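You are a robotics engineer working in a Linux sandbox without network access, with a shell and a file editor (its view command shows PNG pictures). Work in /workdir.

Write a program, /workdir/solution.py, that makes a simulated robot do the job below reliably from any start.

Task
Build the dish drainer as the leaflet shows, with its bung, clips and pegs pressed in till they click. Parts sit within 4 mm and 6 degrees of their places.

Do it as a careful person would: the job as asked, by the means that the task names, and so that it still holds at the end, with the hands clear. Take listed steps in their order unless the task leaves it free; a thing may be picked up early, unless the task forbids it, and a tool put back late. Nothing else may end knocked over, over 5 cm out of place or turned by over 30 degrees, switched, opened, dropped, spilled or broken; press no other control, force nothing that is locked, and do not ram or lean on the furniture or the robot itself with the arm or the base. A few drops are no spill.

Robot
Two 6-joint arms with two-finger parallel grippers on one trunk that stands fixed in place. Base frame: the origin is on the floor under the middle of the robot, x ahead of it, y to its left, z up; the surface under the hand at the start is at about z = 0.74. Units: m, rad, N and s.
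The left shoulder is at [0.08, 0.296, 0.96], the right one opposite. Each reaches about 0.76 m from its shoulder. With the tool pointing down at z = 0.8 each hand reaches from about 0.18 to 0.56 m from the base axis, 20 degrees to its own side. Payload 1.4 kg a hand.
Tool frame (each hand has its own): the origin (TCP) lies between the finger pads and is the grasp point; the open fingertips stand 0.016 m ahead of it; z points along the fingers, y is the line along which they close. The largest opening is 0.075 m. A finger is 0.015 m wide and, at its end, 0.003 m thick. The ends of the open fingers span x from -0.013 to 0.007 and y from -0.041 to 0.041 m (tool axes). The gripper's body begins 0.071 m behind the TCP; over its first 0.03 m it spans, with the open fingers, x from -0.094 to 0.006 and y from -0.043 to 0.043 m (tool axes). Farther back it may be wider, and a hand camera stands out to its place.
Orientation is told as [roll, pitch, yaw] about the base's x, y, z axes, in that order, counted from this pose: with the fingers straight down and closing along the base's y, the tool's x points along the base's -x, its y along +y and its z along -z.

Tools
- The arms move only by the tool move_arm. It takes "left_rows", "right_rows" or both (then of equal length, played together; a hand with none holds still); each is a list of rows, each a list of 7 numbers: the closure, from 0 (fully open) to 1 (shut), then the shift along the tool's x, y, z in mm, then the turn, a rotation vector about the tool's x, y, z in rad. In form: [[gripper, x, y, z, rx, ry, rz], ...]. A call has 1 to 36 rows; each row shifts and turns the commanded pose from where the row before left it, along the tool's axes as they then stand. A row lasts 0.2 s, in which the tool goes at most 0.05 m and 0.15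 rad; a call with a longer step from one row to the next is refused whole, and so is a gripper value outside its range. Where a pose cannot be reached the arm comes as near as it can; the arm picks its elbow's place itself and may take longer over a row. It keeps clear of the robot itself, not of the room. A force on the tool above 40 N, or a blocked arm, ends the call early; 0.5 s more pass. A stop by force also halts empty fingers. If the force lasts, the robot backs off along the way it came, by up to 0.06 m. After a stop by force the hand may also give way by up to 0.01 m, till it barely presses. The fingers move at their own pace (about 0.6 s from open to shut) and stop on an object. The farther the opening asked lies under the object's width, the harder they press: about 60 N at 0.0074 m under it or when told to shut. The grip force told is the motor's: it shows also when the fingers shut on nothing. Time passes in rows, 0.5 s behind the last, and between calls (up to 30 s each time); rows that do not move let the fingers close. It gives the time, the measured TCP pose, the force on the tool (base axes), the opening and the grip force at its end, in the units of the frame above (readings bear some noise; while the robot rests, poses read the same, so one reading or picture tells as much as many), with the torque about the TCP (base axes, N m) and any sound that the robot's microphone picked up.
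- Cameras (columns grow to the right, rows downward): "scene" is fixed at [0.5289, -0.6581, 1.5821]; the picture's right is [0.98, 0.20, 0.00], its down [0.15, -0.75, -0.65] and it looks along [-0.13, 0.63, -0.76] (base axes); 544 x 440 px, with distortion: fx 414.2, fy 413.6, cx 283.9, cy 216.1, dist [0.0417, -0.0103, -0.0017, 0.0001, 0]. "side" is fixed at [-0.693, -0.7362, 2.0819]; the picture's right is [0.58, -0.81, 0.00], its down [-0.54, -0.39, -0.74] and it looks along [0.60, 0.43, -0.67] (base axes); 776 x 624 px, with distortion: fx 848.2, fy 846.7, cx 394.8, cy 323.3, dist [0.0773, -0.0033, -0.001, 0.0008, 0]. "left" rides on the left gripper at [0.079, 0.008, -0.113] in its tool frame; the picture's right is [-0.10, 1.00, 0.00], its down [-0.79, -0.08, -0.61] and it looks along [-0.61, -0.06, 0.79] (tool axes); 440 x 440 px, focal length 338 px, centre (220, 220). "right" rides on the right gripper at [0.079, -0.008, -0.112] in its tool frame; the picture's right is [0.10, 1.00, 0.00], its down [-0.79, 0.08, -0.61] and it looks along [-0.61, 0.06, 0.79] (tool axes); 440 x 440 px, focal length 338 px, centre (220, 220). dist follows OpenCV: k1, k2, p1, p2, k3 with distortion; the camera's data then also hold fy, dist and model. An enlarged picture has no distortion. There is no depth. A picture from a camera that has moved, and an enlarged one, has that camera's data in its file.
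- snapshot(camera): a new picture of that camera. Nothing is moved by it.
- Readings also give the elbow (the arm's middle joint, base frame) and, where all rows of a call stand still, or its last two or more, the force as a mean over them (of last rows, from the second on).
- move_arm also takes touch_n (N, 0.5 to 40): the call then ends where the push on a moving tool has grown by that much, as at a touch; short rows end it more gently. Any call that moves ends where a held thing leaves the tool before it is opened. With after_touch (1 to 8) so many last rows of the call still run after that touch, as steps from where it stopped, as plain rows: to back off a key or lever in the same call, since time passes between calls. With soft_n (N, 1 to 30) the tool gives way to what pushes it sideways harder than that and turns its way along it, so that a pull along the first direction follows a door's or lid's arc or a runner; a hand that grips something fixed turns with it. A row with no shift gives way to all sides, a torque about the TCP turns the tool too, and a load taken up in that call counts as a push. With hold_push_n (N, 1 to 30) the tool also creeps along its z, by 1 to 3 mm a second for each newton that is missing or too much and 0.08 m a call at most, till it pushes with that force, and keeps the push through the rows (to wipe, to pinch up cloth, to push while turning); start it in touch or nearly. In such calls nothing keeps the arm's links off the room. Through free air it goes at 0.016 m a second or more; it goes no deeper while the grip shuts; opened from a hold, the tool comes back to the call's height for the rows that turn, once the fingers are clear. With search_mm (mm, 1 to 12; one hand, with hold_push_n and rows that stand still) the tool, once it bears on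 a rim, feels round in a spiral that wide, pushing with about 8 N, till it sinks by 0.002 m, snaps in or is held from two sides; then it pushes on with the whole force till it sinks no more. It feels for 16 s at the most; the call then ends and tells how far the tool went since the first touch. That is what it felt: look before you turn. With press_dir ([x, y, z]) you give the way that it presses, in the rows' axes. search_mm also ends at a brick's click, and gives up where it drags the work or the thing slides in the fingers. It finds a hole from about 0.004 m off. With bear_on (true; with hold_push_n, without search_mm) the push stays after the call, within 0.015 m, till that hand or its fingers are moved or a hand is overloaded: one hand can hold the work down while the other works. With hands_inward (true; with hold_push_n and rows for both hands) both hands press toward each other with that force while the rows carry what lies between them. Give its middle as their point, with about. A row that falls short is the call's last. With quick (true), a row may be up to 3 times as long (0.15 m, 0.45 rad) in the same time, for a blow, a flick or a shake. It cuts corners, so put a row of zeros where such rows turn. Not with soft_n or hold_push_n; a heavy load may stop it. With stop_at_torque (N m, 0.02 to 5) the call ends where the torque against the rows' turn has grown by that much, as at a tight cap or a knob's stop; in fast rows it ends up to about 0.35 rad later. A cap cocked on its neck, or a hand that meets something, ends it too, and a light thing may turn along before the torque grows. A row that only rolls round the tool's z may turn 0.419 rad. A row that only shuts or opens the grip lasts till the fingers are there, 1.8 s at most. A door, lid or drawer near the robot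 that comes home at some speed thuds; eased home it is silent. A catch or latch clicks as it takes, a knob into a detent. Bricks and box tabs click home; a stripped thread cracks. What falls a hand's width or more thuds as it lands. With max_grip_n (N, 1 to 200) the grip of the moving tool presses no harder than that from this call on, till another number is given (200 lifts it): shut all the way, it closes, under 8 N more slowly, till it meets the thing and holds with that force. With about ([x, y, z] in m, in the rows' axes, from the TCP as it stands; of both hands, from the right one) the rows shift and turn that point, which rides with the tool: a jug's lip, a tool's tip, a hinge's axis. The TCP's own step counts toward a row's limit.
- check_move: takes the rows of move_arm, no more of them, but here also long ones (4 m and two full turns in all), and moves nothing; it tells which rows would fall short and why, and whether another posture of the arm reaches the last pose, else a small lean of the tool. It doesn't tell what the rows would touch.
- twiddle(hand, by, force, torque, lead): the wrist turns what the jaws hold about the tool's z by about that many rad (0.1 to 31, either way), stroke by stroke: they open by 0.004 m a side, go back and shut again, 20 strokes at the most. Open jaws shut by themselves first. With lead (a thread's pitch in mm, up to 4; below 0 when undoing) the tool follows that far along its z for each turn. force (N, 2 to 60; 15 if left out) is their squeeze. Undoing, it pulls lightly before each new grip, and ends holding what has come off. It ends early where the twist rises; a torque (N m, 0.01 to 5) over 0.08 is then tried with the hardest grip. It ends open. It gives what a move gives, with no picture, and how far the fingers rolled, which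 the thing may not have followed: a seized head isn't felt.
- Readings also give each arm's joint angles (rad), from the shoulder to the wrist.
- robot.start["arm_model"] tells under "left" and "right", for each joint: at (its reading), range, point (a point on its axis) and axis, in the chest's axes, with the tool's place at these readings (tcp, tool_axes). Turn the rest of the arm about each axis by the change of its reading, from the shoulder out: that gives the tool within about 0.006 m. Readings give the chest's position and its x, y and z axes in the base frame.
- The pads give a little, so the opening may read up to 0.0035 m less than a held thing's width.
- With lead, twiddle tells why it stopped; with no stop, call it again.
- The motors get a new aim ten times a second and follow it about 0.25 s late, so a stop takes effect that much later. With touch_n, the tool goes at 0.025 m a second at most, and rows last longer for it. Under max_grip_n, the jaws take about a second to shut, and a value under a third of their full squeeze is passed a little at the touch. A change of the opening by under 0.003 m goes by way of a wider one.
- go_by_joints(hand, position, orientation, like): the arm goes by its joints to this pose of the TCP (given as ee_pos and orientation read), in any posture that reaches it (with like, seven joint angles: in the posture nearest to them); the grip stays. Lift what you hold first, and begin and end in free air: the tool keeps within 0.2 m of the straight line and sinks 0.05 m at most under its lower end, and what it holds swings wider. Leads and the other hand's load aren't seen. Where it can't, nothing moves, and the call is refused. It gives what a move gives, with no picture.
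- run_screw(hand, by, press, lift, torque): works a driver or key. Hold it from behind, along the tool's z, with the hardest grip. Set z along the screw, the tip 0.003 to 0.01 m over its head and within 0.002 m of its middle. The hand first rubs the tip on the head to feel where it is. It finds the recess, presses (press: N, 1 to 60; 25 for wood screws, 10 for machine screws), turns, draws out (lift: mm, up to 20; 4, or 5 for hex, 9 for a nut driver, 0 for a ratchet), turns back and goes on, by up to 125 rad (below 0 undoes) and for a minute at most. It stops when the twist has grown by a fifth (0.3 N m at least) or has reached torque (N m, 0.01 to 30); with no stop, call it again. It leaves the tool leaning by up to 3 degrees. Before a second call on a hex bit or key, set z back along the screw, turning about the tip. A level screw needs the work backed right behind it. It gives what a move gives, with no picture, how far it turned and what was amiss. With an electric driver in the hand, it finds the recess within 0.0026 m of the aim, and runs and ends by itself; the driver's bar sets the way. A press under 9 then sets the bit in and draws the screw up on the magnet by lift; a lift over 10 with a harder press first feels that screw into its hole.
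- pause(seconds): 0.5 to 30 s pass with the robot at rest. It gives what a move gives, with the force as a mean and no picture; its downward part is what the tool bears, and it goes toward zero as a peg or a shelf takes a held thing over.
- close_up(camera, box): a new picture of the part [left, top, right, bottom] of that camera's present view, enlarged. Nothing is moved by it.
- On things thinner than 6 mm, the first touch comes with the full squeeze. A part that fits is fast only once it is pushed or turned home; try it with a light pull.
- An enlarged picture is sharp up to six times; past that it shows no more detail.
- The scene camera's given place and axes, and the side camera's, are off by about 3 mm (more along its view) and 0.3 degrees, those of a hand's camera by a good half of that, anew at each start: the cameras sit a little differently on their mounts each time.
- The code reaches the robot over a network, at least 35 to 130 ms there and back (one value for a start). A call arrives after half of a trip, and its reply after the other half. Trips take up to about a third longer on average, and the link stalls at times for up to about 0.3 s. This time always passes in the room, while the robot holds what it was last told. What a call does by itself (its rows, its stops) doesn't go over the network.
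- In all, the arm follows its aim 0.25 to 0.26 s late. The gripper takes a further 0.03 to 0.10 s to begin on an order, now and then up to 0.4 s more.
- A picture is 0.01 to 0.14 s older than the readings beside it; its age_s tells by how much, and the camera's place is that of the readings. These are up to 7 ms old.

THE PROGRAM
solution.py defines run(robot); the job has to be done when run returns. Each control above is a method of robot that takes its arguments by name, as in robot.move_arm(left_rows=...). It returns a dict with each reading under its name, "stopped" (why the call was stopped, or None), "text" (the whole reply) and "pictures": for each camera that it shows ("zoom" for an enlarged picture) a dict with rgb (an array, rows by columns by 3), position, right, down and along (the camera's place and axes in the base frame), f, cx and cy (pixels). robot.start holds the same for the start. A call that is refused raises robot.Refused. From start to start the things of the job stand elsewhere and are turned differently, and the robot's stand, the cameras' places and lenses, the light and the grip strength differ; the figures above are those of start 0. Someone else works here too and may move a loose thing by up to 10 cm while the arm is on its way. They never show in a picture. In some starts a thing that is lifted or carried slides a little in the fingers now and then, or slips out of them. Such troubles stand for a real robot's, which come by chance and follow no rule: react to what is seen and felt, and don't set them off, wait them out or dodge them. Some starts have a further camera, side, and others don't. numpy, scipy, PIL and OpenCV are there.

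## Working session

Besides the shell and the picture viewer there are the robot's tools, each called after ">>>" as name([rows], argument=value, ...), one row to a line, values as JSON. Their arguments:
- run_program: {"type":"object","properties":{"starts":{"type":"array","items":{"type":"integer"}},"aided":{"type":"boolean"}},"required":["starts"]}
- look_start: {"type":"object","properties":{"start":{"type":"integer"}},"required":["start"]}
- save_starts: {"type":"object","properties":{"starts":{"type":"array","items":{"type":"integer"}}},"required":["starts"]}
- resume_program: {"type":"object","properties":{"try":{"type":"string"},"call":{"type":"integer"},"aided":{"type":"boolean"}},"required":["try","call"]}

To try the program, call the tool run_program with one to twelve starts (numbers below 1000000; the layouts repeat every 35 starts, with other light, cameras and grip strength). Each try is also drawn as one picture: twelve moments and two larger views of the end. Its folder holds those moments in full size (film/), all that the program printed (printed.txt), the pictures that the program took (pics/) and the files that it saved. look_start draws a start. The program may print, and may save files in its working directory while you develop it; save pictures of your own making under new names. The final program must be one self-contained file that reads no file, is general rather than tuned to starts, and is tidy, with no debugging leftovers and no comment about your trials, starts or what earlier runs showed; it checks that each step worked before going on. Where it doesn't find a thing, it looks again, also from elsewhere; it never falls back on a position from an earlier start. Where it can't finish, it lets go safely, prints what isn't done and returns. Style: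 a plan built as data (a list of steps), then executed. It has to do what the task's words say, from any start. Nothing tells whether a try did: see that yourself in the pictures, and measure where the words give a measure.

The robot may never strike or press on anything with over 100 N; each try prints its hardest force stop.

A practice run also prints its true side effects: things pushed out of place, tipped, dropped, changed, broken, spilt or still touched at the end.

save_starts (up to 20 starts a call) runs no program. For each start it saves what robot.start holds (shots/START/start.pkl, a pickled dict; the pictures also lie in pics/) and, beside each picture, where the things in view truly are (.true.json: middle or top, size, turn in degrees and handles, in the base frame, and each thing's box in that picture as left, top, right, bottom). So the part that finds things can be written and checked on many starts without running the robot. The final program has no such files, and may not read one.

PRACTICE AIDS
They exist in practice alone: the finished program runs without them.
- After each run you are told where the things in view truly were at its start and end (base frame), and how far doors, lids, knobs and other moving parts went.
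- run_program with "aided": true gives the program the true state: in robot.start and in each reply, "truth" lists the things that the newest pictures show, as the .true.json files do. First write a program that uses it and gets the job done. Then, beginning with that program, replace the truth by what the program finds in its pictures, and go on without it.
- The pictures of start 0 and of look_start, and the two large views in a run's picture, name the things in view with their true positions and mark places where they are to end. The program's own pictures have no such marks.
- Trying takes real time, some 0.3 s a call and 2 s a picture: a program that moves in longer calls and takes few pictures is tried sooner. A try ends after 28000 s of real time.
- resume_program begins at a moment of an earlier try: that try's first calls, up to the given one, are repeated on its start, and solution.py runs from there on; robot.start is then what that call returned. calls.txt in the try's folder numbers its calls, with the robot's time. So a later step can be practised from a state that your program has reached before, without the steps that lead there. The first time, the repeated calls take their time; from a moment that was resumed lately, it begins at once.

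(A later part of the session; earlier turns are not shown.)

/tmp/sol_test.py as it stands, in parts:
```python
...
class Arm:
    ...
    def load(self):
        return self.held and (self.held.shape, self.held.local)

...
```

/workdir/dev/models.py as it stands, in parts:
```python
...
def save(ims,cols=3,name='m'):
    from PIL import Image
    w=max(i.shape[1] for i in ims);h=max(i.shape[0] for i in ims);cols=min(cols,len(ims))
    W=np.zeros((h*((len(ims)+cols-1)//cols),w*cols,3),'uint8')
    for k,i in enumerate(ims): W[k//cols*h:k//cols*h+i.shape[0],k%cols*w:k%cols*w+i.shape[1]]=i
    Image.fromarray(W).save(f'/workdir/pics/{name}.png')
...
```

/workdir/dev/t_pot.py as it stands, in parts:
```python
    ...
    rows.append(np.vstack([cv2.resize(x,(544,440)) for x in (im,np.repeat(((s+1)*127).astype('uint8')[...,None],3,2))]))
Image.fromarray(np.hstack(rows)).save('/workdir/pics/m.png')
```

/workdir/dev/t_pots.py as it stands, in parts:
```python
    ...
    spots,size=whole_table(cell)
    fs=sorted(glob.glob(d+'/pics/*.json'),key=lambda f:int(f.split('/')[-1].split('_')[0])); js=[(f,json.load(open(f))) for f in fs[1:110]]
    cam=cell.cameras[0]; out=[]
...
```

>>> run_program(starts=[33,34,110,113,116,119,122,125,128,131,134,137], aided=false)

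```text
start 33: the program ran to its end; ended at 1187 s after 797 calls; force stops 0; side effects: none; picture: runs/048_start33/film.png
truly, at the start (base frame, m): rack side middle [0.442, -0.194, 0.808], turned -85.0 degrees; rack side middle [0.448, -0.259, 0.808], turned -85.0 degrees; rack rod middle [0.262, 0.378, 0.761], turned -93.0 degrees; rack rod middle [0.302, 0.376, 0.761], turned -93.0 degrees; rack rod middle [0.342, 0.373, 0.761], turned -93.0 degrees; rack rod middle [0.381, 0.371, 0.761], turned -93.0 degrees; rack rod middle [0.422, 0.369, 0.761], turned -93.0 degrees; rack rod middle [0.462, 0.366, 0.761], turned -93.0 degrees; rack rod middle [0.671, 0.395, 0.746], turned 90.0 degrees; cutlery pot middle [0.511, -0.468, 0.782], turned 106.0 degrees; pot divider middle [0.294, -0.333, 0.798], turned -85.0 degrees; drain bung middle [0.283, -0.131, 0.752], turned -1.0 degrees; long clip middle [0.284, 0.212, 0.749], turned 71.0 degrees; handle clip middle [0.242, -0.047, 0.765], turned -32.0 degrees; long clip middle [0.261, 0.114, 0.749], turned -141.0 degrees; handle clip middle [0.3, 0.014, 0.765], turned 3.0 degrees
truly, at the end (base frame, m): rack side middle [0.459, -0.07, 0.805], turned -90.0 degrees; rack side middle [0.459, 0.14, 0.805], turned -90.0 degrees; rack rod middle [0.513, 0.035, 0.857], turned 90.0 degrees; rack rod middle [0.408, 0.035, 0.787], turned 90.0 degrees; rack rod middle [0.46, 0.035, 0.787], turned 90.0 degrees; rack rod middle [0.434, 0.035, 0.787], turned 90.0 degrees; rack rod middle [0.382, 0.034, 0.787], turned 90.0 degrees; rack rod middle [0.537, 0.035, 0.857], turned 90.0 degrees; rack rod middle [0.489, 0.035, 0.857], turned 90.0 degrees; cutlery pot middle [0.459, 0.181, 0.787], turned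 90.0 degrees; pot divider middle [0.459, 0.18, 0.799], turned -90.0 degrees; drain bung middle [0.415, 0.035, 0.758], turned 89.0 degrees; long clip middle [0.421, 0.14, 0.795], turned 90.0 degrees; handle clip middle [0.513, 0.14, 0.881], turned 90.0 degrees; long clip middle [0.421, -0.07, 0.795], turned 90.0 degrees; handle clip middle [0.513, -0.07, 0.881], turned -90.0 degrees
While fitting a rod: the left arm was stopped on its way.
The dish drainer is built.

start 34: the program ran to its end; ended at 1145 s after 756 calls; force stops 0; side effects: none; picture: runs/048_start34/film.png
truly, at the start (base frame, m): rack side middle [0.518, -0.148, 0.808], turned -86.0 degrees; rack side middle [0.523, -0.212, 0.808], turned -86.0 degrees; rack rod middle [0.321, 0.421, 0.761], turned -84.0 degrees; rack rod middle [0.36, 0.424, 0.761], turned -84.0 degrees; rack rod middle [0.4, 0.428, 0.761], turned -84.0 degrees; rack rod middle [0.439, 0.432, 0.761], turned -84.0 degrees; rack rod middle [0.48, 0.436, 0.761], turned -84.0 degrees; rack rod middle [0.52, 0.44, 0.761], turned -84.0 degrees; rack rod middle [0.712, 0.44, 0.746], turned -41.0 degrees; cutlery pot middle [0.598, -0.4, 0.782], turned -64.0 degrees; pot divider middle [0.368, -0.285, 0.798], turned -86.0 degrees; drain bung middle [0.321, -0.079, 0.752], turned 25.0 degrees; long clip middle [0.303, 0.227, 0.749], turned -170.0 degrees; handle clip middle [0.363, 0.205, 0.765], turned 157.0 degrees; long clip middle [0.302, 0.06, 0.749], turned -109.0 degrees; handle clip middle [0.334, -0.018, 0.765], turned -77.0 degrees
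truly, at the end (base frame, m): rack side middle [0.51, -0.02, 0.805], turned -90.0 degrees; rack side middle [0.509, 0.19, 0.805], turned -90.0 degrees; rack rod middle [0.511, 0.084, 0.787], turned 90.0 degrees; rack rod middle [0.485, 0.084, 0.787], turned 90.0 degrees; rack rod middle [0.459, 0.084, 0.787], turned 90.0 degrees; rack rod middle [0.433, 0.084, 0.787], turned 90.0 degrees; rack rod middle [0.587, 0.085, 0.857], turned 90.0 degrees; rack rod middle [0.563, 0.085, 0.857], turned 90.0 degrees; rack rod middle [0.539, 0.085, 0.857], turned -90.0 degrees; cutlery pot middle [0.509, 0.231, 0.787], turned 90.0 degrees; pot divider middle [0.509, 0.231, 0.799], turned -90.0 degrees; drain bung middle [0.465, 0.085, 0.758], turned 48.0 degrees; long clip middle [0.472, -0.02, 0.795], turned -90.0 degrees; handle clip middle [0.564, -0.021, 0.881], turned 90.0 degrees; long clip middle [0.471, 0.19, 0.795], turned -90.0 degrees; handle clip middle [0.563, 0.19, 0.881], turned -90.0 degrees
The dish drainer is built.

start 110: the program ran to its end; ended at 1161 s after 776 calls; force stops 0; side effects: none; picture: runs/048_start110/film.png
truly, at the start (base frame, m): rack side middle [0.475, -0.194, 0.808], turned -89.0 degrees; rack side middle [0.477, -0.259, 0.808], turned -89.0 degrees; rack rod middle [0.33, 0.357, 0.761], turned -82.0 degrees; rack rod middle [0.257, 0.429, 0.746], turned 87.0 degrees; rack rod middle [0.409, 0.368, 0.761], turned -82.0 degrees; rack rod middle [0.448, 0.373, 0.761], turned -82.0 degrees; rack rod middle [0.489, 0.379, 0.761], turned -82.0 degrees; rack rod middle [0.528, 0.384, 0.761], turned -82.0 degrees; rack rod middle [0.682, 0.396, 0.746], turned -58.0 degrees; cutlery pot middle [0.379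, -0.441, 0.782], turned -95.0 degrees; pot divider middle [0.318, -0.324, 0.798], turned -89.0 degrees; drain bung middle [0.338, -0.026, 0.752], turned -51.0 degrees; long clip middle [0.263, 0.198, 0.749], turned 8.0 degrees; handle clip middle [0.325, -0.134, 0.765], turned 96.0 degrees; long clip middle [0.29, 0.056, 0.749], turned -7.0 degrees; handle clip middle [0.356, 0.073, 0.765], turned 21.0 degrees
truly, at the end (base frame, m): rack side middle [0.509, -0.07, 0.805], turned -90.0 degrees; rack side middle [0.509, 0.14, 0.805], turned -90.0 degrees; rack rod middle [0.511, 0.035, 0.787], turned 90.0 degrees; rack rod middle [0.485, 0.035, 0.787], turned -90.0 degrees; rack rod middle [0.459, 0.035, 0.787], turned 90.0 degrees; rack rod middle [0.433, 0.035, 0.787], turned 90.0 degrees; rack rod middle [0.587, 0.036, 0.857], turned 90.0 degrees; rack rod middle [0.563, 0.036, 0.857], turned 90.0 degrees; rack rod middle [0.539, 0.036, 0.857], turned 90.0 degrees; cutlery pot middle [0.509, 0.181, 0.787], turned 90.0 degrees; pot divider middle [0.509, 0.18, 0.799], turned -90.0 degrees; drain bung middle [0.465, 0.035, 0.758], turned -30.0 degrees; long clip middle [0.471, 0.14, 0.795], turned 91.0 degrees; handle clip middle [0.563, 0.14, 0.881], turned 90.0 degrees; long clip middle [0.471, -0.07, 0.795], turned -90.0 degrees; handle clip middle [0.563, -0.07, 0.881], turned -90.0 degrees
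The dish drainer is built.

start 113: the program ran to its end; ended at 1022 s after 723 calls; force stops 0; side effects: none; picture: runs/048_start113/film.png
truly, at the start (base frame, m): rack side middle [0.519, -0.27, 0.808], turned -91.0 degrees; rack side middle [0.518, -0.335, 0.808], turned -91.0 degrees; rack rod middle [0.326, 0.325, 0.746], turned -89.0 degrees; rack rod middle [0.435, 0.297, 0.761], turned -77.0 degrees; rack rod middle [0.474, 0.306, 0.761], turned -77.0 degrees; rack rod middle [0.511, 0.315, 0.761], turned -77.0 degrees; rack rod middle [0.552, 0.324, 0.761], turned -77.0 degrees; rack rod middle [0.59, 0.333, 0.761], turned -77.0 degrees; rack rod middle [0.629, 0.342, 0.761], turned -77.0 degrees; cutlery pot middle [0.73, -0.479, 0.782], turned 17.0 degrees; pot divider middle [0.357, -0.391, 0.798], turned -91.0 degrees; drain bung middle [0.687, -0.27, 0.752], turned 88.0 degrees; long clip middle [0.374, 0.035, 0.749], turned 63.0 degrees; handle clip middle [0.355, -0.066, 0.765], turned -47.0 degrees; long clip middle [0.519, -0.22, 0.749], turned 90.0 degrees; handle clip middle [0.413, -0.119, 0.765], turned -179.0 degrees
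truly, at the end (base frame, m): rack side middle [0.56, 0.09, 0.805], turned -90.0 degrees; rack side middle [0.56, -0.12, 0.805], turned -90.0 degrees; rack rod middle [0.483, -0.015, 0.787], turned 90.0 degrees; rack rod middle [0.561, -0.016, 0.787], turned -90.0 degrees; rack rod middle [0.535, -0.015, 0.787], turned -90.0 degrees; rack rod middle [0.509, -0.015, 0.787], turned -90.0 degrees; rack rod middle [0.637, -0.016, 0.857], turned -90.0 degrees; rack rod middle [0.614, -0.016, 0.857], turned -90.0 degrees; rack rod middle [0.589, -0.016, 0.857], turned -90.0 degrees; cutlery pot middle [0.831, -0.363, 0.763], turned -178.0 degrees; pot divider middle [0.356, -0.391, 0.798], turned -91.0 degrees; drain bung middle [0.515, -0.015, 0.758], turned 111.0 degrees; long clip middle [0.522, 0.09, 0.795], turned 90.0 degrees; handle clip middle [0.614, -0.12, 0.881], turned -90.0 degrees; long clip middle [0.522, -0.12, 0.795], turned 90.0 degrees; handle clip middle [0.614, 0.09, 0.881], turned -90.0 degrees
While fitting a pot: the right arm was stopped on its way.
While fitting a pot: no pot is within reach.
While fitting a pot: no pot is within reach.
While fitting a pot: no pot is within reach.
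While fitting a pot: no pot is within reach.
While fitting a pot: no pot is within reach.
While fitting a pot: no pot is within reach.
Not done: no pot is within reach; pot not fitted; divider not fitted.

start 116: the program ran to its end; ended at 1269 s after 853 calls; force stops 0; side effects: none; picture: runs/048_start116/film.png
truly, at the start (base frame, m): rack side middle [0.471, -0.116, 0.808], turned -90.0 degrees; rack side middle [0.471, -0.181, 0.808], turned -90.0 degrees; rack rod middle [0.339, 0.571, 0.746], turned 73.0 degrees; rack rod middle [0.425, 0.481, 0.761], turned -92.0 degrees; rack rod middle [0.465, 0.48, 0.761], turned -92.0 degrees; rack rod middle [0.504, 0.478, 0.761], turned -92.0 degrees; rack rod middle [0.545, 0.477, 0.761], turned -92.0 degrees; rack rod middle [0.585, 0.475, 0.761], turned -92.0 degrees; rack rod middle [0.692, 0.503, 0.75], turned 43.0 degrees; cutlery pot middle [0.553, -0.354, 0.782], turned -84.0 degrees; pot divider middle [0.311, -0.241, 0.798], turned -90.0 degrees; drain bung middle [0.333, 0.049, 0.752], turned 114.0 degrees; long clip middle [0.34, 0.346, 0.749], turned -119.0 degrees; handle clip middle [0.356, 0.199, 0.765], turned -152.0 degrees; long clip middle [0.292, 0.175, 0.749], turned 4.0 degrees; handle clip middle [0.307, -0.055, 0.765], turned 97.0 degrees
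truly, at the end (base frame, m): rack side middle [0.509, 0.24, 0.805], turned -90.0 degrees; rack side middle [0.509, 0.03, 0.805], turned -90.0 degrees; rack rod middle [0.51, 0.135, 0.787], turned -90.0 degrees; rack rod middle [0.484, 0.135, 0.787], turned 90.0 degrees; rack rod middle [0.458, 0.135, 0.787], turned 90.0 degrees; rack rod middle [0.432, 0.136, 0.787], turned 90.0 degrees; rack rod middle [0.587, 0.135, 0.857], turned 90.0 degrees; rack rod middle [0.563, 0.134, 0.857], turned 90.0 degrees; rack rod middle [0.539, 0.134, 0.857], turned -90.0 degrees; cutlery pot middle [0.509, 0.28, 0.787], turned 90.0 degrees; pot divider middle [0.509, 0.28, 0.799], turned -90.0 degrees; drain bung middle [0.465, 0.135, 0.758], turned -66.0 degrees; long clip middle [0.471, 0.03, 0.795], turned -90.0 degrees; handle clip middle [0.563, 0.03, 0.881], turned -90.0 degrees; long clip middle [0.471, 0.24, 0.795], turned 90.0 degrees; handle clip middle [0.563, 0.24, 0.881], turned 90.0 degrees
While fitting a rod: the rod has to be taken another way.
While fitting a divider: the divider is not in its seat.
The dish drainer is built.

start 119: the program ran to its end; ended at 1213 s after 863 calls; force stops 0; side effects: none; picture: runs/048_start119/film.png
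truly, at the start (base frame, m): rack side middle [0.481, -0.258, 0.808], turned -92.0 degrees; rack side middle [0.478, -0.323, 0.808], turned -92.0 degrees; rack rod middle [0.4, 0.32, 0.761], turned -83.0 degrees; rack rod middle [0.44, 0.325, 0.761], turned -83.0 degrees; rack rod middle [0.48, 0.33, 0.761], turned -83.0 degrees; rack rod middle [0.518, 0.334, 0.761], turned -83.0 degrees; rack rod middle [0.559, 0.339, 0.761], turned -83.0 degrees; rack rod middle [0.599, 0.344, 0.761], turned -83.0 degrees; rack rod middle [0.727, 0.356, 0.75], turned 165.0 degrees; cutlery pot middle [0.491, -0.489, 0.782], turned -32.0 degrees; pot divider middle [0.316, -0.377, 0.798], turned -92.0 degrees; drain bung middle [0.361, -0.181, 0.752], turned 127.0 degrees; long clip middle [0.307, 0.198, 0.749], turned 179.0 degrees; handle clip middle [0.305, 0.069, 0.765], turned -34.0 degrees; long clip middle [0.28, -0.161, 0.749], turned -28.0 degrees; handle clip middle [0.369, -0.109, 0.765], turned -180.0 degrees
truly, at the end (base frame, m): rack side middle [0.51, -0.12, 0.805], turned -90.0 degrees; rack side middle [0.509, 0.09, 0.805], turned -90.0 degrees; rack rod middle [0.511, -0.015, 0.787], turned -90.0 degrees; rack rod middle [0.484, -0.016, 0.787], turned -90.0 degrees; rack rod middle [0.458, -0.016, 0.787], turned -90.0 degrees; rack rod middle [0.433, -0.016, 0.787], turned -90.0 degrees; rack rod middle [0.587, -0.015, 0.857], turned -90.0 degrees; rack rod middle [0.564, -0.015, 0.857], turned -90.0 degrees; rack rod middle [0.54, -0.015, 0.857], turned 90.0 degrees; cutlery pot middle [0.509, 0.131, 0.787], turned -90.0 degrees; pot divider middle [0.509, 0.13, 0.799], turned -90.0 degrees; drain bung middle [0.465, -0.015, 0.758], turned 165.0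 degrees; long clip middle [0.471, 0.09, 0.795], turned -90.0 degrees; handle clip middle [0.563, 0.09, 0.881], turned 90.0 degrees; long clip middle [0.472, -0.12, 0.795], turned -90.0 degrees; handle clip middle [0.564, -0.121, 0.881], turned 90.0 degrees
While fitting a long clip: the long clip is not where it was.
While fitting a rod: no rod is within reach.
The dish drainer is built.

start 122: the program ran to its end; ended at 1296 s after 844 calls; force stops 0; side effects: none; picture: runs/048_start122/film.png
truly, at the start (base frame, m): rack side middle [0.383, -0.338, 0.808], turned -92.0 degrees; rack side middle [0.381, -0.403, 0.808], turned -92.0 degrees; rack rod middle [0.226, 0.265, 0.761], turned -90.0 degrees; rack rod middle [0.181, 0.312, 0.746], turned 90.0 degrees; rack rod middle [0.306, 0.265, 0.761], turned -90.0 degrees; rack rod middle [0.344, 0.265, 0.761], turned -90.0 degrees; rack rod middle [0.63, 0.337, 0.746], turned -63.0 degrees; rack rod middle [0.426, 0.265, 0.761], turned -90.0 degrees; rack rod middle [0.466, 0.265, 0.761], turned -90.0 degrees; cutlery pot middle [0.198, -0.129, 0.782], turned -7.0 degrees; pot divider middle [0.219, -0.458, 0.798], turned -92.0 degrees; drain bung middle [0.251, -0.241, 0.752], turned 167.0 degrees; long clip middle [0.193, 0.052, 0.749], turned 1.0 degrees; handle clip middle [0.243, 0.065, 0.765], turned -4.0 degrees; long clip middle [0.226, -0.047, 0.749], turned -91.0 degrees; handle clip middle [0.264, -0.13, 0.765], turned -13.0 degrees
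truly, at the end (base frame, m): rack side middle [0.41, 0.04, 0.805], turned -90.0 degrees; rack side middle [0.41, -0.17, 0.805], turned -90.0 degrees; rack rod middle [0.487, -0.065, 0.857], turned -90.0 degrees; rack rod middle [0.439, -0.065, 0.857], turned -90.0 degrees; rack rod middle [0.358, -0.066, 0.787], turned -90.0 degrees; rack rod middle [0.411, -0.066, 0.787], turned -90.0 degrees; rack rod middle [0.463, -0.065, 0.857], turned 90.0 degrees; rack rod middle [0.384, -0.066, 0.787], turned -90.0 degrees; rack rod middle [0.332, -0.066, 0.787], turned -90.0 degrees; cutlery pot middle [0.41, 0.08, 0.787], turned 90.0 degrees; pot divider middle [0.409, 0.079, 0.799], turned -90.0 degrees; drain bung middle [0.365, -0.065, 0.758], turned -96.0 degrees; long clip middle [0.372, 0.04, 0.795], turned -90.0 degrees; handle clip middle [0.464, -0.171, 0.881], turned -90.0 degrees; long clip middle [0.372, -0.17, 0.795], turned -90.0 degrees; handle clip middle [0.464, 0.041, 0.881], turned 90.0 degrees
While fitting a side: something is in the right arm's way.
While fitting a rod: the rod is not in its seat.
While fitting a rod: the left arm was stopped on its way.
The dish drainer is built.

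start 125: the program ran to its end; ended at 1664 s after 1120 calls; force stops 0; side effects: none; picture: runs/048_start125/film.png
truly, at the start (base frame, m): rack side middle [0.591, -0.234, 0.808], turned -102.0 degrees; rack side middle [0.578, -0.297, 0.808], turned -102.0 degrees; rack rod middle [0.279, 0.381, 0.746], turned -85.0 degrees; rack rod middle [0.363, 0.429, 0.761], turned -92.0 degrees; rack rod middle [0.403, 0.428, 0.761], turned -92.0 degrees; rack rod middle [0.441, 0.427, 0.761], turned -92.0 degrees; rack rod middle [0.711, 0.431, 0.746], turned 74.0 degrees; rack rod middle [0.523, 0.425, 0.761], turned -92.0 degrees; rack rod middle [0.563, 0.423, 0.761], turned -92.0 degrees; cutlery pot middle [0.41, -0.201, 0.79], turned -26.0 degrees; pot divider middle [0.409, -0.323, 0.798], turned -102.0 degrees; drain bung middle [0.262, 0.092, 0.752], turned 95.0 degrees; long clip middle [0.271, 0.186, 0.749], turned -7.0 degrees; handle clip middle [0.345, 0.135, 0.765], turned -116.0 degrees; long clip middle [0.324, 0.039, 0.749], turned -4.0 degrees; handle clip middle [0.361, 0.033, 0.765], turned 5.0 degrees
truly, at the end (base frame, m): rack side middle [0.51, -0.021, 0.805], turned -90.0 degrees; rack side middle [0.51, 0.19, 0.805], turned -90.0 degrees; rack rod middle [0.564, 0.085, 0.857], turned -90.0 degrees; rack rod middle [0.511, 0.084, 0.787], turned 90.0 degrees; rack rod middle [0.485, 0.084, 0.787], turned 90.0 degrees; rack rod middle [0.459, 0.084, 0.787], turned 90.0 degrees; rack rod middle [0.54, 0.085, 0.857], turned 90.0 degrees; rack rod middle [0.433, 0.084, 0.787], turned 90.0 degrees; rack rod middle [0.588, 0.085, 0.857], turned 90.0 degrees; cutlery pot middle [0.509, 0.23, 0.787], turned -90.0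 degrees; pot divider middle [0.51, 0.23, 0.799], turned -90.0 degrees; drain bung middle [0.465, 0.085, 0.758], turned 111.0 degrees; long clip middle [0.472, 0.19, 0.795], turned 90.0 degrees; handle clip middle [0.564, 0.19, 0.881], turned -90.0 degrees; long clip middle [0.472, -0.021, 0.795], turned -90.0 degrees; handle clip middle [0.564, -0.021, 0.881], turned -90.0 degrees
While fitting a bung: the bung is not where it was.
While fitting a rod: the rod is not in its seat.
While fitting a rod: the rod is not in its seat.
While fitting a rod: the rod is not in its seat.
While fitting a rod: the rod does not go in.
The dish drainer is built.

start 128: the program ran to its end; ended at 1253 s after 853 calls; force stops 0; side effects: none; picture: runs/048_start128/film.png
truly, at the start (base frame, m): rack side middle [0.569, -0.26, 0.808], turned -82.0 degrees; rack side middle [0.579, -0.324, 0.808], turned -82.0 degrees; rack rod middle [0.322, 0.124, 0.746], turned 89.0 degrees; rack rod middle [0.406, 0.383, 0.761], turned -95.0 degrees; rack rod middle [0.446, 0.379, 0.761], turned -95.0 degrees; rack rod middle [0.484, 0.376, 0.761], turned -95.0 degrees; rack rod middle [0.525, 0.373, 0.761], turned -95.0 degrees; rack rod middle [0.565, 0.37, 0.761], turned -95.0 degrees; rack rod middle [0.773, 0.381, 0.746], turned -136.0 degrees; cutlery pot middle [0.335, -0.239, 0.786], turned 9.0 degrees; pot divider middle [0.429, -0.407, 0.798], turned -82.0 degrees; drain bung middle [0.363, -0.142, 0.752], turned -75.0 degrees; long clip middle [0.37, 0.12, 0.749], turned 4.0 degrees; handle clip middle [0.416, 0.188, 0.765], turned -19.0 degrees; long clip middle [0.374, -0.029, 0.749], turned -3.0 degrees; handle clip middle [0.42, -0.097, 0.765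], turned -170.0 degrees
truly, at the end (base frame, m): rack side middle [0.559, 0.14, 0.805], turned -90.0 degrees; rack side middle [0.56, -0.07, 0.805], turned -90.0 degrees; rack rod middle [0.534, 0.035, 0.787], turned 90.0 degrees; rack rod middle [0.561, 0.035, 0.787], turned 90.0 degrees; rack rod middle [0.508, 0.035, 0.787], turned 90.0 degrees; rack rod middle [0.483, 0.035, 0.787], turned 90.0 degrees; rack rod middle [0.637, 0.036, 0.857], turned 90.0 degrees; rack rod middle [0.614, 0.036, 0.857], turned 90.0 degrees; rack rod middle [0.59, 0.036, 0.857], turned 90.0 degrees; cutlery pot middle [0.559, 0.18, 0.787], turned 90.0 degrees; pot divider middle [0.559, 0.18, 0.799], turned 90.0 degrees; drain bung middle [0.515, 0.035, 0.758], turned -59.0 degrees; long clip middle [0.521, 0.14, 0.795], turned 90.0 degrees; handle clip middle [0.613, 0.14, 0.881], turned -90.0 degrees; long clip middle [0.522, -0.07, 0.795], turned -90.0 degrees; handle clip middle [0.614, -0.07, 0.881], turned 90.0 degrees
The dish drainer is built.

start 131: the program ran to its end; ended at 1158 s after 779 calls; force stops 0; side effects: none; picture: runs/048_start131/film.png
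truly, at the start (base frame, m): rack side middle [0.461, -0.172, 0.808], turned -96.0 degrees; rack side middle [0.455, -0.237, 0.808], turned -96.0 degrees; rack rod middle [0.275, 0.415, 0.761], turned -90.0 degrees; rack rod middle [0.211, 0.393, 0.746], turned 93.0 degrees; rack rod middle [0.355, 0.415, 0.761], turned -90.0 degrees; rack rod middle [0.394, 0.415, 0.761], turned -90.0 degrees; rack rod middle [0.435, 0.415, 0.761], turned -90.0 degrees; rack rod middle [0.475, 0.415, 0.761], turned -90.0 degrees; rack rod middle [0.622, 0.504, 0.746], turned 66.0 degrees; cutlery pot middle [0.236, -0.18, 0.786], turned -6.0 degrees; pot divider middle [0.289, -0.279, 0.798], turned -96.0 degrees; drain bung middle [0.314, -0.043, 0.752], turned 16.0 degrees; long clip middle [0.257, 0.185, 0.749], turned 0.0 degrees; handle clip middle [0.296, 0.049, 0.765], turned 142.0 degrees; long clip middle [0.221, 0.18, 0.749], turned -2.0 degrees; handle clip middle [0.313, 0.227, 0.765], turned 149.0 degrees
truly, at the end (base frame, m): rack side middle [0.46, 0.19, 0.805], turned -90.0 degrees; rack side middle [0.46, -0.02, 0.805], turned -90.0 degrees; rack rod middle [0.409, 0.086, 0.787], turned 90.0 degrees; rack rod middle [0.514, 0.085, 0.857], turned -90.0 degrees; rack rod middle [0.461, 0.086, 0.787], turned 90.0 degrees; rack rod middle [0.434, 0.086, 0.787], turned 90.0 degrees; rack rod middle [0.382, 0.086, 0.787], turned 90.0 degrees; rack rod middle [0.537, 0.086, 0.857], turned 90.0 degrees; rack rod middle [0.489, 0.086, 0.857], turned -90.0 degrees; cutlery pot middle [0.459, 0.231, 0.787], turned 90.0 degrees; pot divider middle [0.459, 0.231, 0.799], turned -90.0 degrees; drain bung middle [0.415, 0.085, 0.758], turned 31.0 degrees; long clip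 middle [0.422, -0.02, 0.795], turned -90.0 degrees; handle clip middle [0.514, -0.02, 0.881], turned 90.0 degrees; long clip middle [0.422, 0.19, 0.795], turned 90.0 degrees; handle clip middle [0.514, 0.19, 0.881], turned 90.0 degrees
While fitting a long clip: the long clip has to be taken another way.
While fitting a long clip: the long clip is not where it was.
The dish drainer is built.

start 134: the program ran to its end; ended at 1334 s after 869 calls; force stops 0; side effects: none; picture: runs/048_start134/film.png
truly, at the start (base frame, m): rack side middle [0.573, -0.154, 0.808], turned -90.0 degrees; rack side middle [0.573, -0.219, 0.808], turned -90.0 degrees; rack rod middle [0.256, 0.336, 0.746], turned -90.0 degrees; rack rod middle [0.364, 0.519, 0.761], turned -101.0 degrees; rack rod middle [0.403, 0.512, 0.761], turned -101.0 degrees; rack rod middle [0.441, 0.504, 0.761], turned -101.0 degrees; rack rod middle [0.481, 0.496, 0.761], turned -101.0 degrees; rack rod middle [0.521, 0.489, 0.761], turned -101.0 degrees; rack rod middle [0.664, 0.48, 0.746], turned 106.0 degrees; cutlery pot middle [0.433, -0.19, 0.79], turned -170.0 degrees; pot divider middle [0.412, -0.278, 0.798], turned -90.0 degrees; drain bung middle [0.364, 0.167, 0.752], turned 129.0 degrees; long clip middle [0.307, 0.235, 0.749], turned 0.0 degrees; handle clip middle [0.334, 0.087, 0.765], turned -43.0 degrees; long clip middle [0.31, -0.024, 0.749], turned -87.0 degrees; handle clip middle [0.36, 0.283, 0.765], turned -133.0 degrees
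truly, at the end (base frame, m): rack side middle [0.51, 0.03, 0.805], turned -90.0 degrees; rack side middle [0.509, 0.24, 0.805], turned -90.0 degrees; rack rod middle [0.432, 0.135, 0.787], turned 90.0 degrees; rack rod middle [0.563, 0.136, 0.857], turned -90.0 degrees; rack rod middle [0.511, 0.135, 0.787], turned 90.0 degrees; rack rod middle [0.485, 0.135, 0.787], turned 90.0 degrees; rack rod middle [0.459, 0.135, 0.787], turned 90.0 degrees; rack rod middle [0.588, 0.136, 0.857], turned 90.0 degrees; rack rod middle [0.539, 0.136, 0.857], turned 90.0 degrees; cutlery pot middle [0.509, 0.279, 0.787], turned -90.0 degrees; pot divider middle [0.51, 0.279, 0.799], turned -90.0 degrees; drain bung middle [0.465, 0.135, 0.758], turned 143.0 degrees; long clip middle [0.472, 0.03, 0.795], turned 90.0 degrees; handle clip middle [0.563, 0.241, 0.881], turned -90.0 degrees; long clip middle [0.471, 0.24, 0.795], turned -89.0 degrees; handle clip middle [0.564, 0.03, 0.881], turned -90.0 degrees
While fitting a rod: the rod is not in the hand.
While fitting a rod: the left arm was stopped on its way.
The dish drainer is built.

start 137: the program ran to its end; ended at 1136 s after 734 calls; force stops 0; side effects: none; picture: runs/048_start137/film.png
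truly, at the start (base frame, m): rack side middle [0.424, -0.188, 0.808], turned -87.0 degrees; rack side middle [0.427, -0.253, 0.808], turned -87.0 degrees; rack rod middle [0.269, 0.391, 0.761], turned -99.0 degrees; rack rod middle [0.308, 0.385, 0.761], turned -99.0 degrees; rack rod middle [0.348, 0.379, 0.761], turned -99.0 degrees; rack rod middle [0.386, 0.373, 0.761], turned -99.0 degrees; rack rod middle [0.427, 0.366, 0.761], turned -99.0 degrees; rack rod middle [0.466, 0.36, 0.761], turned -99.0 degrees; rack rod middle [0.506, 0.354, 0.761], turned -99.0 degrees; cutlery pot middle [0.42, -0.439, 0.782], turned 95.0 degrees; pot divider middle [0.269, -0.32, 0.798], turned -87.0 degrees; drain bung middle [0.222, 0.139, 0.752], turned -15.0 degrees; long clip middle [0.29, 0.188, 0.749], turned 31.0 degrees; handle clip middle [0.273, -0.087, 0.765], turned -51.0 degrees; long clip middle [0.257, 0.018, 0.749], turned 163.0 degrees; handle clip middle [0.31, 0.079, 0.765], turned -10.0 degrees
truly, at the end (base frame, m): rack side middle [0.459, -0.07, 0.805], turned -90.0 degrees; rack side middle [0.459, 0.14, 0.805], turned -90.0 degrees; rack rod middle [0.538, 0.035, 0.857], turned 90.0 degrees; rack rod middle [0.461, 0.035, 0.787], turned 90.0 degrees; rack rod middle [0.434, 0.035, 0.787], turned 90.0 degrees; rack rod middle [0.409, 0.034, 0.787], turned 90.0 degrees; rack rod middle [0.383, 0.034, 0.787], turned 90.0 degrees; rack rod middle [0.513, 0.035, 0.857], turned 90.0 degrees; rack rod middle [0.489, 0.035, 0.857], turned 90.0 degrees; cutlery pot middle [0.459, 0.18, 0.787], turned 90.0 degrees; pot divider middle [0.459, 0.18, 0.799], turned -90.0 degrees; drain bung middle [0.415, 0.035, 0.758], turned -89.0 degrees; long clip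 middle [0.421, 0.14, 0.795], turned 90.0 degrees; handle clip middle [0.513, 0.14, 0.881], turned 90.0 degrees; long clip middle [0.421, -0.07, 0.795], turned 90.0 degrees; handle clip middle [0.513, -0.07, 0.881], turned -90.0 degrees
The dish drainer is built.
```

```bash
cd /workdir; cmp solution.py runs/048_start33/solution.py && echo same; ls runs/048_start33 runs/048_start33/film; python -c "
from PIL import Image
print(Image.open('runs/048_start33/film.png').size)"; df -h . | tail -1
```

```text
same
runs/048_start33:
calls.txt
film
film.png
pics
printed.txt
solution.py

runs/048_start33/film:
00_0s.png
01_36s.png
02_85s.png
03_127s.png
04_177s.png
05_282s.png
06_394s.png
07_600s.png
08_708s.png
09_837s.png
10_1037s.png
11_1187s.png
(1280, 1000)
/dev/vda        252G   56G   27G  68% /
```

View /workdir/runs/048_start113/film.png

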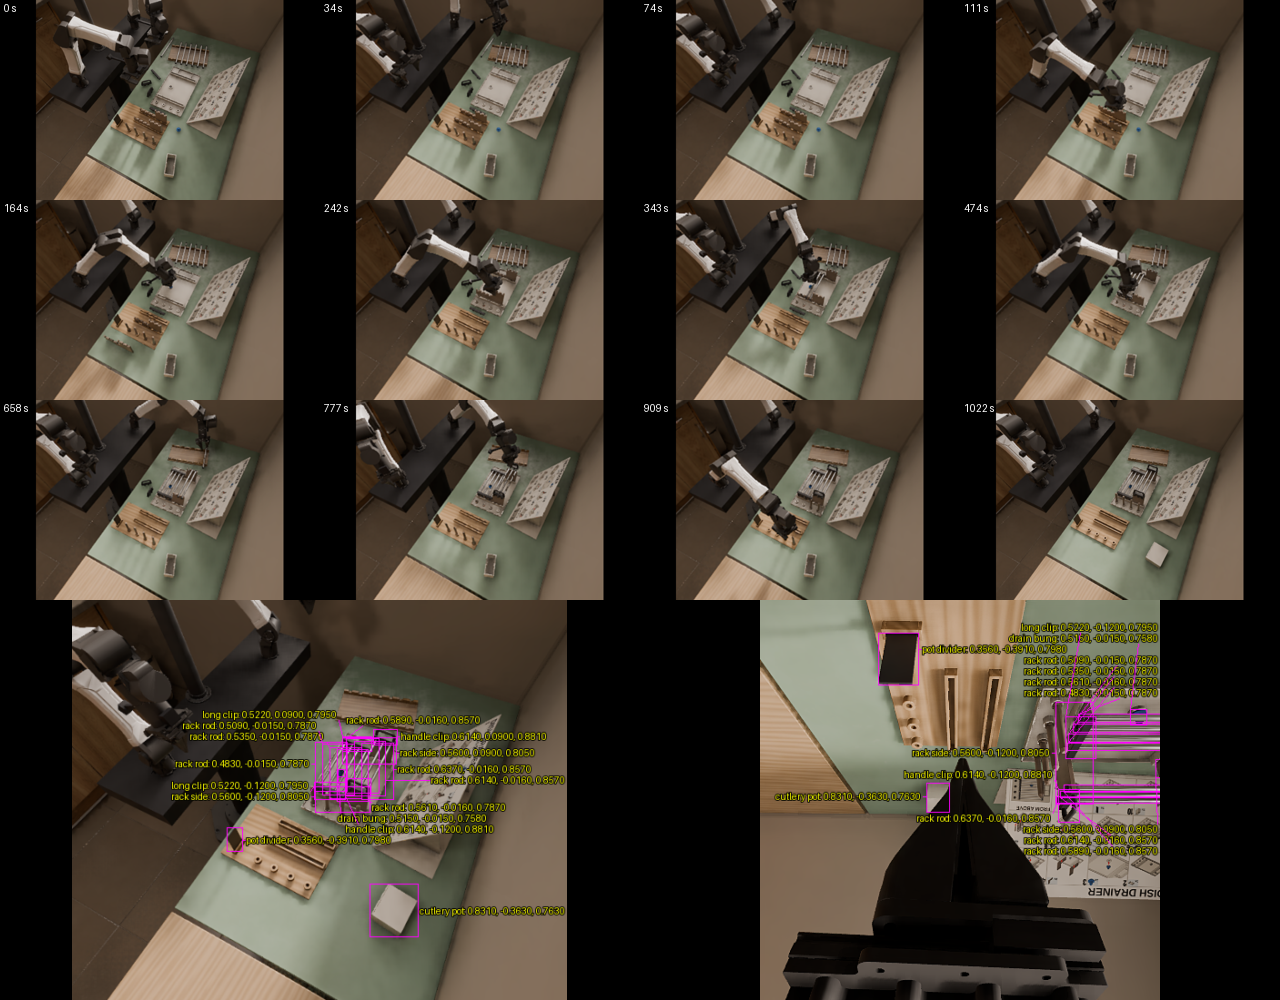

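```bash
cd /workdir; cat > dev/ends.py <<'EOF'
"""ends.py RUN: the last fixed-camera picture of each try that holds the whole rack, cropped to it"""
import glob,json,sys,numpy as np,cv2
from PIL import Image
trays={33:(.459,.035),34:(.51,.085),110:(.509,.035),113:(.56,-.015),116:(.509,.135),119:(.51,-.015),122:(.41,-.065),125:(.51,.085),128:(.56,.035),131:(.46,.085),134:(.51,.135),137:(.459,.035)}
tiles=[]
for n,(x,y) in trays.items():
    d='runs/048_start%d'%n
    fs=sorted(glob.glob(d+'/pics/*.json'),key=lambda f:-int(f.split('/')[-1].split('_')[0]))
    s=json.load(open(d+'/pics/000_scene.json'))
    pts=np.array([(x+a,y-.147,z) for a in (-.085,.085) for z in (.745,.85)])
    for k,f in enumerate(fs):
        j=json.load(open(f))
        if np.linalg.norm(np.array(j['position'])-s['position'])>.02: continue
        o=(pts-j['position'])@np.c_[j['right'],j['down'],j['along']]; p=o[:,:2]/o[:,2:]*j['f']+(j['cx'],j['cy'])
        im=Image.open(f[:-5]+'.png').convert('RGB')
        if (p>-15).all() and (p<np.array(im.size)+15).all(): break
    print(n,f.split('/')[-1],'of',fs[0].split('/')[-1])
    t=np.array(im.resize((480,388))); cv2.putText(t,str(n),(5,22),0,.8,(255,255,0),2); tiles.append(t)
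Image.fromarray(np.vstack([np.hstack(tiles[i:i+4]) for i in (0,4,8)])).save('pics/m.png')
EOF
python dev/ends.py; ls runs/048_start113/pics/*.png | xargs -n1 basename | sort -n | tail -45 | tr '\n' ' '; tail -60 runs/048_start113/calls.txt | tr '\n' ';'
```

```text
33 853_zoom.json of 856_zoom.json
34 812_zoom.json of 815_zoom.json
110 831_zoom.json of 834_zoom.json
113 773_zoom.json of 778_zoom.json
116 908_zoom.json of 911_zoom.json
119 918_zoom.json of 921_zoom.json
122 901_zoom.json of 904_zoom.json
125 1182_zoom.json of 1185_zoom.json
128 909_zoom.json of 912_zoom.json
131 833_zoom.json of 836_zoom.json
134 925_zoom.json of 928_zoom.json
137 789_zoom.json of 792_zoom.json
733_zoom.png 734_zoom.png 735_zoom.png 736_zoom.png 737_zoom.png 738_zoom.png 739_zoom.png 740_zoom.png 741_zoom.png 742_zoom.png 744_zoom.png 745_zoom.png 746_zoom.png 747_zoom.png 748_zoom.png 749_zoom.png 750_zoom.png 751_zoom.png 752_zoom.png 753_zoom.png 754_zoom.png 755_zoom.png 756_zoom.png 757_zoom.png 758_zoom.png 759_zoom.png 760_zoom.png 761_zoom.png 762_zoom.png 763_zoom.png 764_zoom.png 765_zoom.png 766_zoom.png 767_zoom.png 768_zoom.png 769_zoom.png 770_zoom.png 771_zoom.png 772_zoom.png 773_zoom.png 774_zoom.png 775_zoom.png 776_zoom.png 777_zoom.png 778_zoom.png 664 991.1 s snapshot;665 993.3 s move_arm;666 994.9 s move_arm;667 995.0 s snapshot;668 996.5 s move_arm;669 998.4 s move_arm;670 998.4 s snapshot;671 999.1 s close_up;672 999.4 s close_up;673 1002.3 s move_arm;674 1003.1 s go_by_joints;675 1008.0 s move_arm;676 1008.1 s close_up;677 1008.3 s close_up;678 1008.5 s close_up;679 1008.7 s close_up;680 1008.9 s close_up;681 1009.0 s close_up;682 1009.6 s close_up;683 1010.4 s close_up;684 1010.9 s close_up;685 1011.1 s close_up;686 1011.6 s close_up;687 1011.8 s close_up;688 1012.0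 s close_up;689 1012.1 s close_up;690 1012.3 s close_up;691 1012.5 s close_up;692 1013.2 s close_up;693 1013.5 s close_up;694 1014.0 s close_up;695 1014.2 s close_up;696 1014.4 s close_up;697 1014.6 s close_up;698 1014.8 s close_up;699 1014.9 s close_up;700 1015.6 s close_up;701 1015.9 s close_up;702 1016.3 s close_up;703 1016.5 s close_up;704 1016.7 s close_up;705 1016.9 s close_up;706 1017.0 s close_up;707 1017.2 s close_up;708 1017.8 s close_up;709 1018.1 s close_up;710 1018.8 s close_up;711 1019.0 s close_up;712 1019.4 s close_up;713 1019.6 s close_up;714 1019.8 s close_up;715 1019.9 s close_up;716 1020.7 s close_up;717 1020.9 s close_up;718 1021.4 s close_up;719 1021.5 s close_up;720 1021.7 s close_up;721 1021.9 s close_up;722 1022.1 s close_up;723 1022.2 s close_up;
```

View /workdir/pics/m.png

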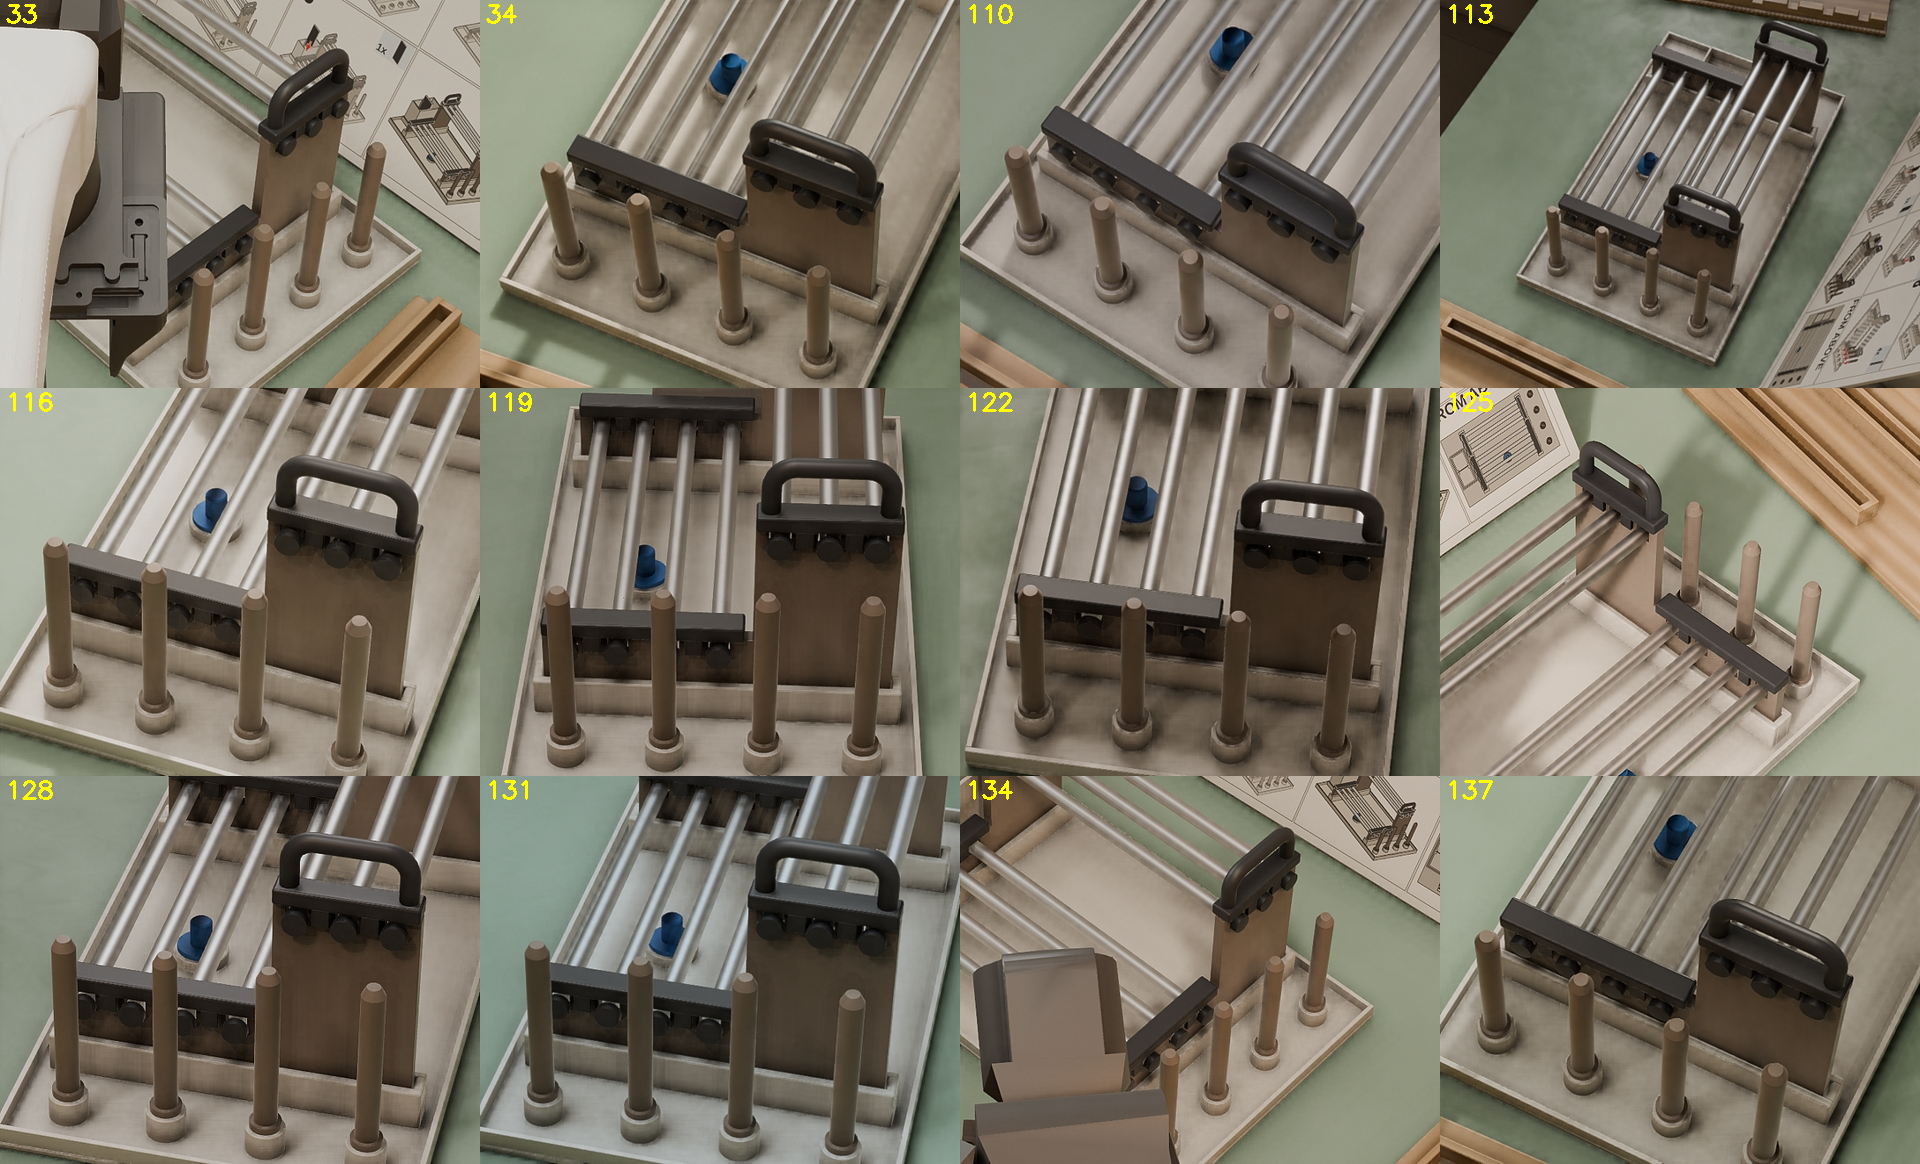

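```bash
cd /workdir; for n in 33 113 116 119 122 125 131 134; do echo "$n: $(grep -n -B1 go_by_joints runs/048_start$n/calls.txt | grep go_by | cut -d: -f2 | tr '\n' ';')"; done; for n in 34 110 128 137; do echo "$n: $(grep -c go_by runs/048_start$n/calls.txt)"; done; python - <<'EOF'
import glob,json,numpy as np,cv2
from PIL import Image
def pics(n): return sorted(glob.glob('runs/048_start%d/pics/*.png'%n),key=lambda f:int(f.split('/')[-1].split('_')[0]))
def tile(f,lab=''):
    t=np.array(Image.open(f).convert('RGB').resize((380,340))); cv2.putText(t,lab+f.split('/')[-1][:-4],(5,20),0,.6,(255,255,0),2); return t
p=pics(113); sel=[f for f in p if 712<=int(f.split('/')[-1].split('_')[0])<=733]
print([f.split('/')[-1] for f in sel])
sel=sel[-14:-2] if len(sel)>14 else sel[:12]
T=[tile(f) for f in sel]+[tile(f,'125 ') for f in (pics(125)[-1],pics(125)[-3],sorted(glob.glob('runs/048_start125/film/*'))[-1])]
T+=[np.zeros_like(T[0])]*(15-len(T))
Image.fromarray(np.vstack([np.hstack(T[i:i+5]) for i in (0,5,10)])).save('pics/m.png')
EOF
```

```text
33: 259 374.6 s go_by_joints;
113: 674 1003.1 s go_by_joints;
116: 
119: 
122: 110 187.0 s go_by_joints;494 752.1 s go_by_joints;
125: 
131: 
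134: 251 377.1 s go_by_joints;
34: 0
110: 0
128: 0
137: 0
['713_zoom.png', '714_zoom.png', '718_right.png', '721_right.png', '724_right.png', '725_zoom.png', '726_zoom.png', '730_zoom.png', '731_zoom.png', '732_zoom.png', '733_zoom.png']
```

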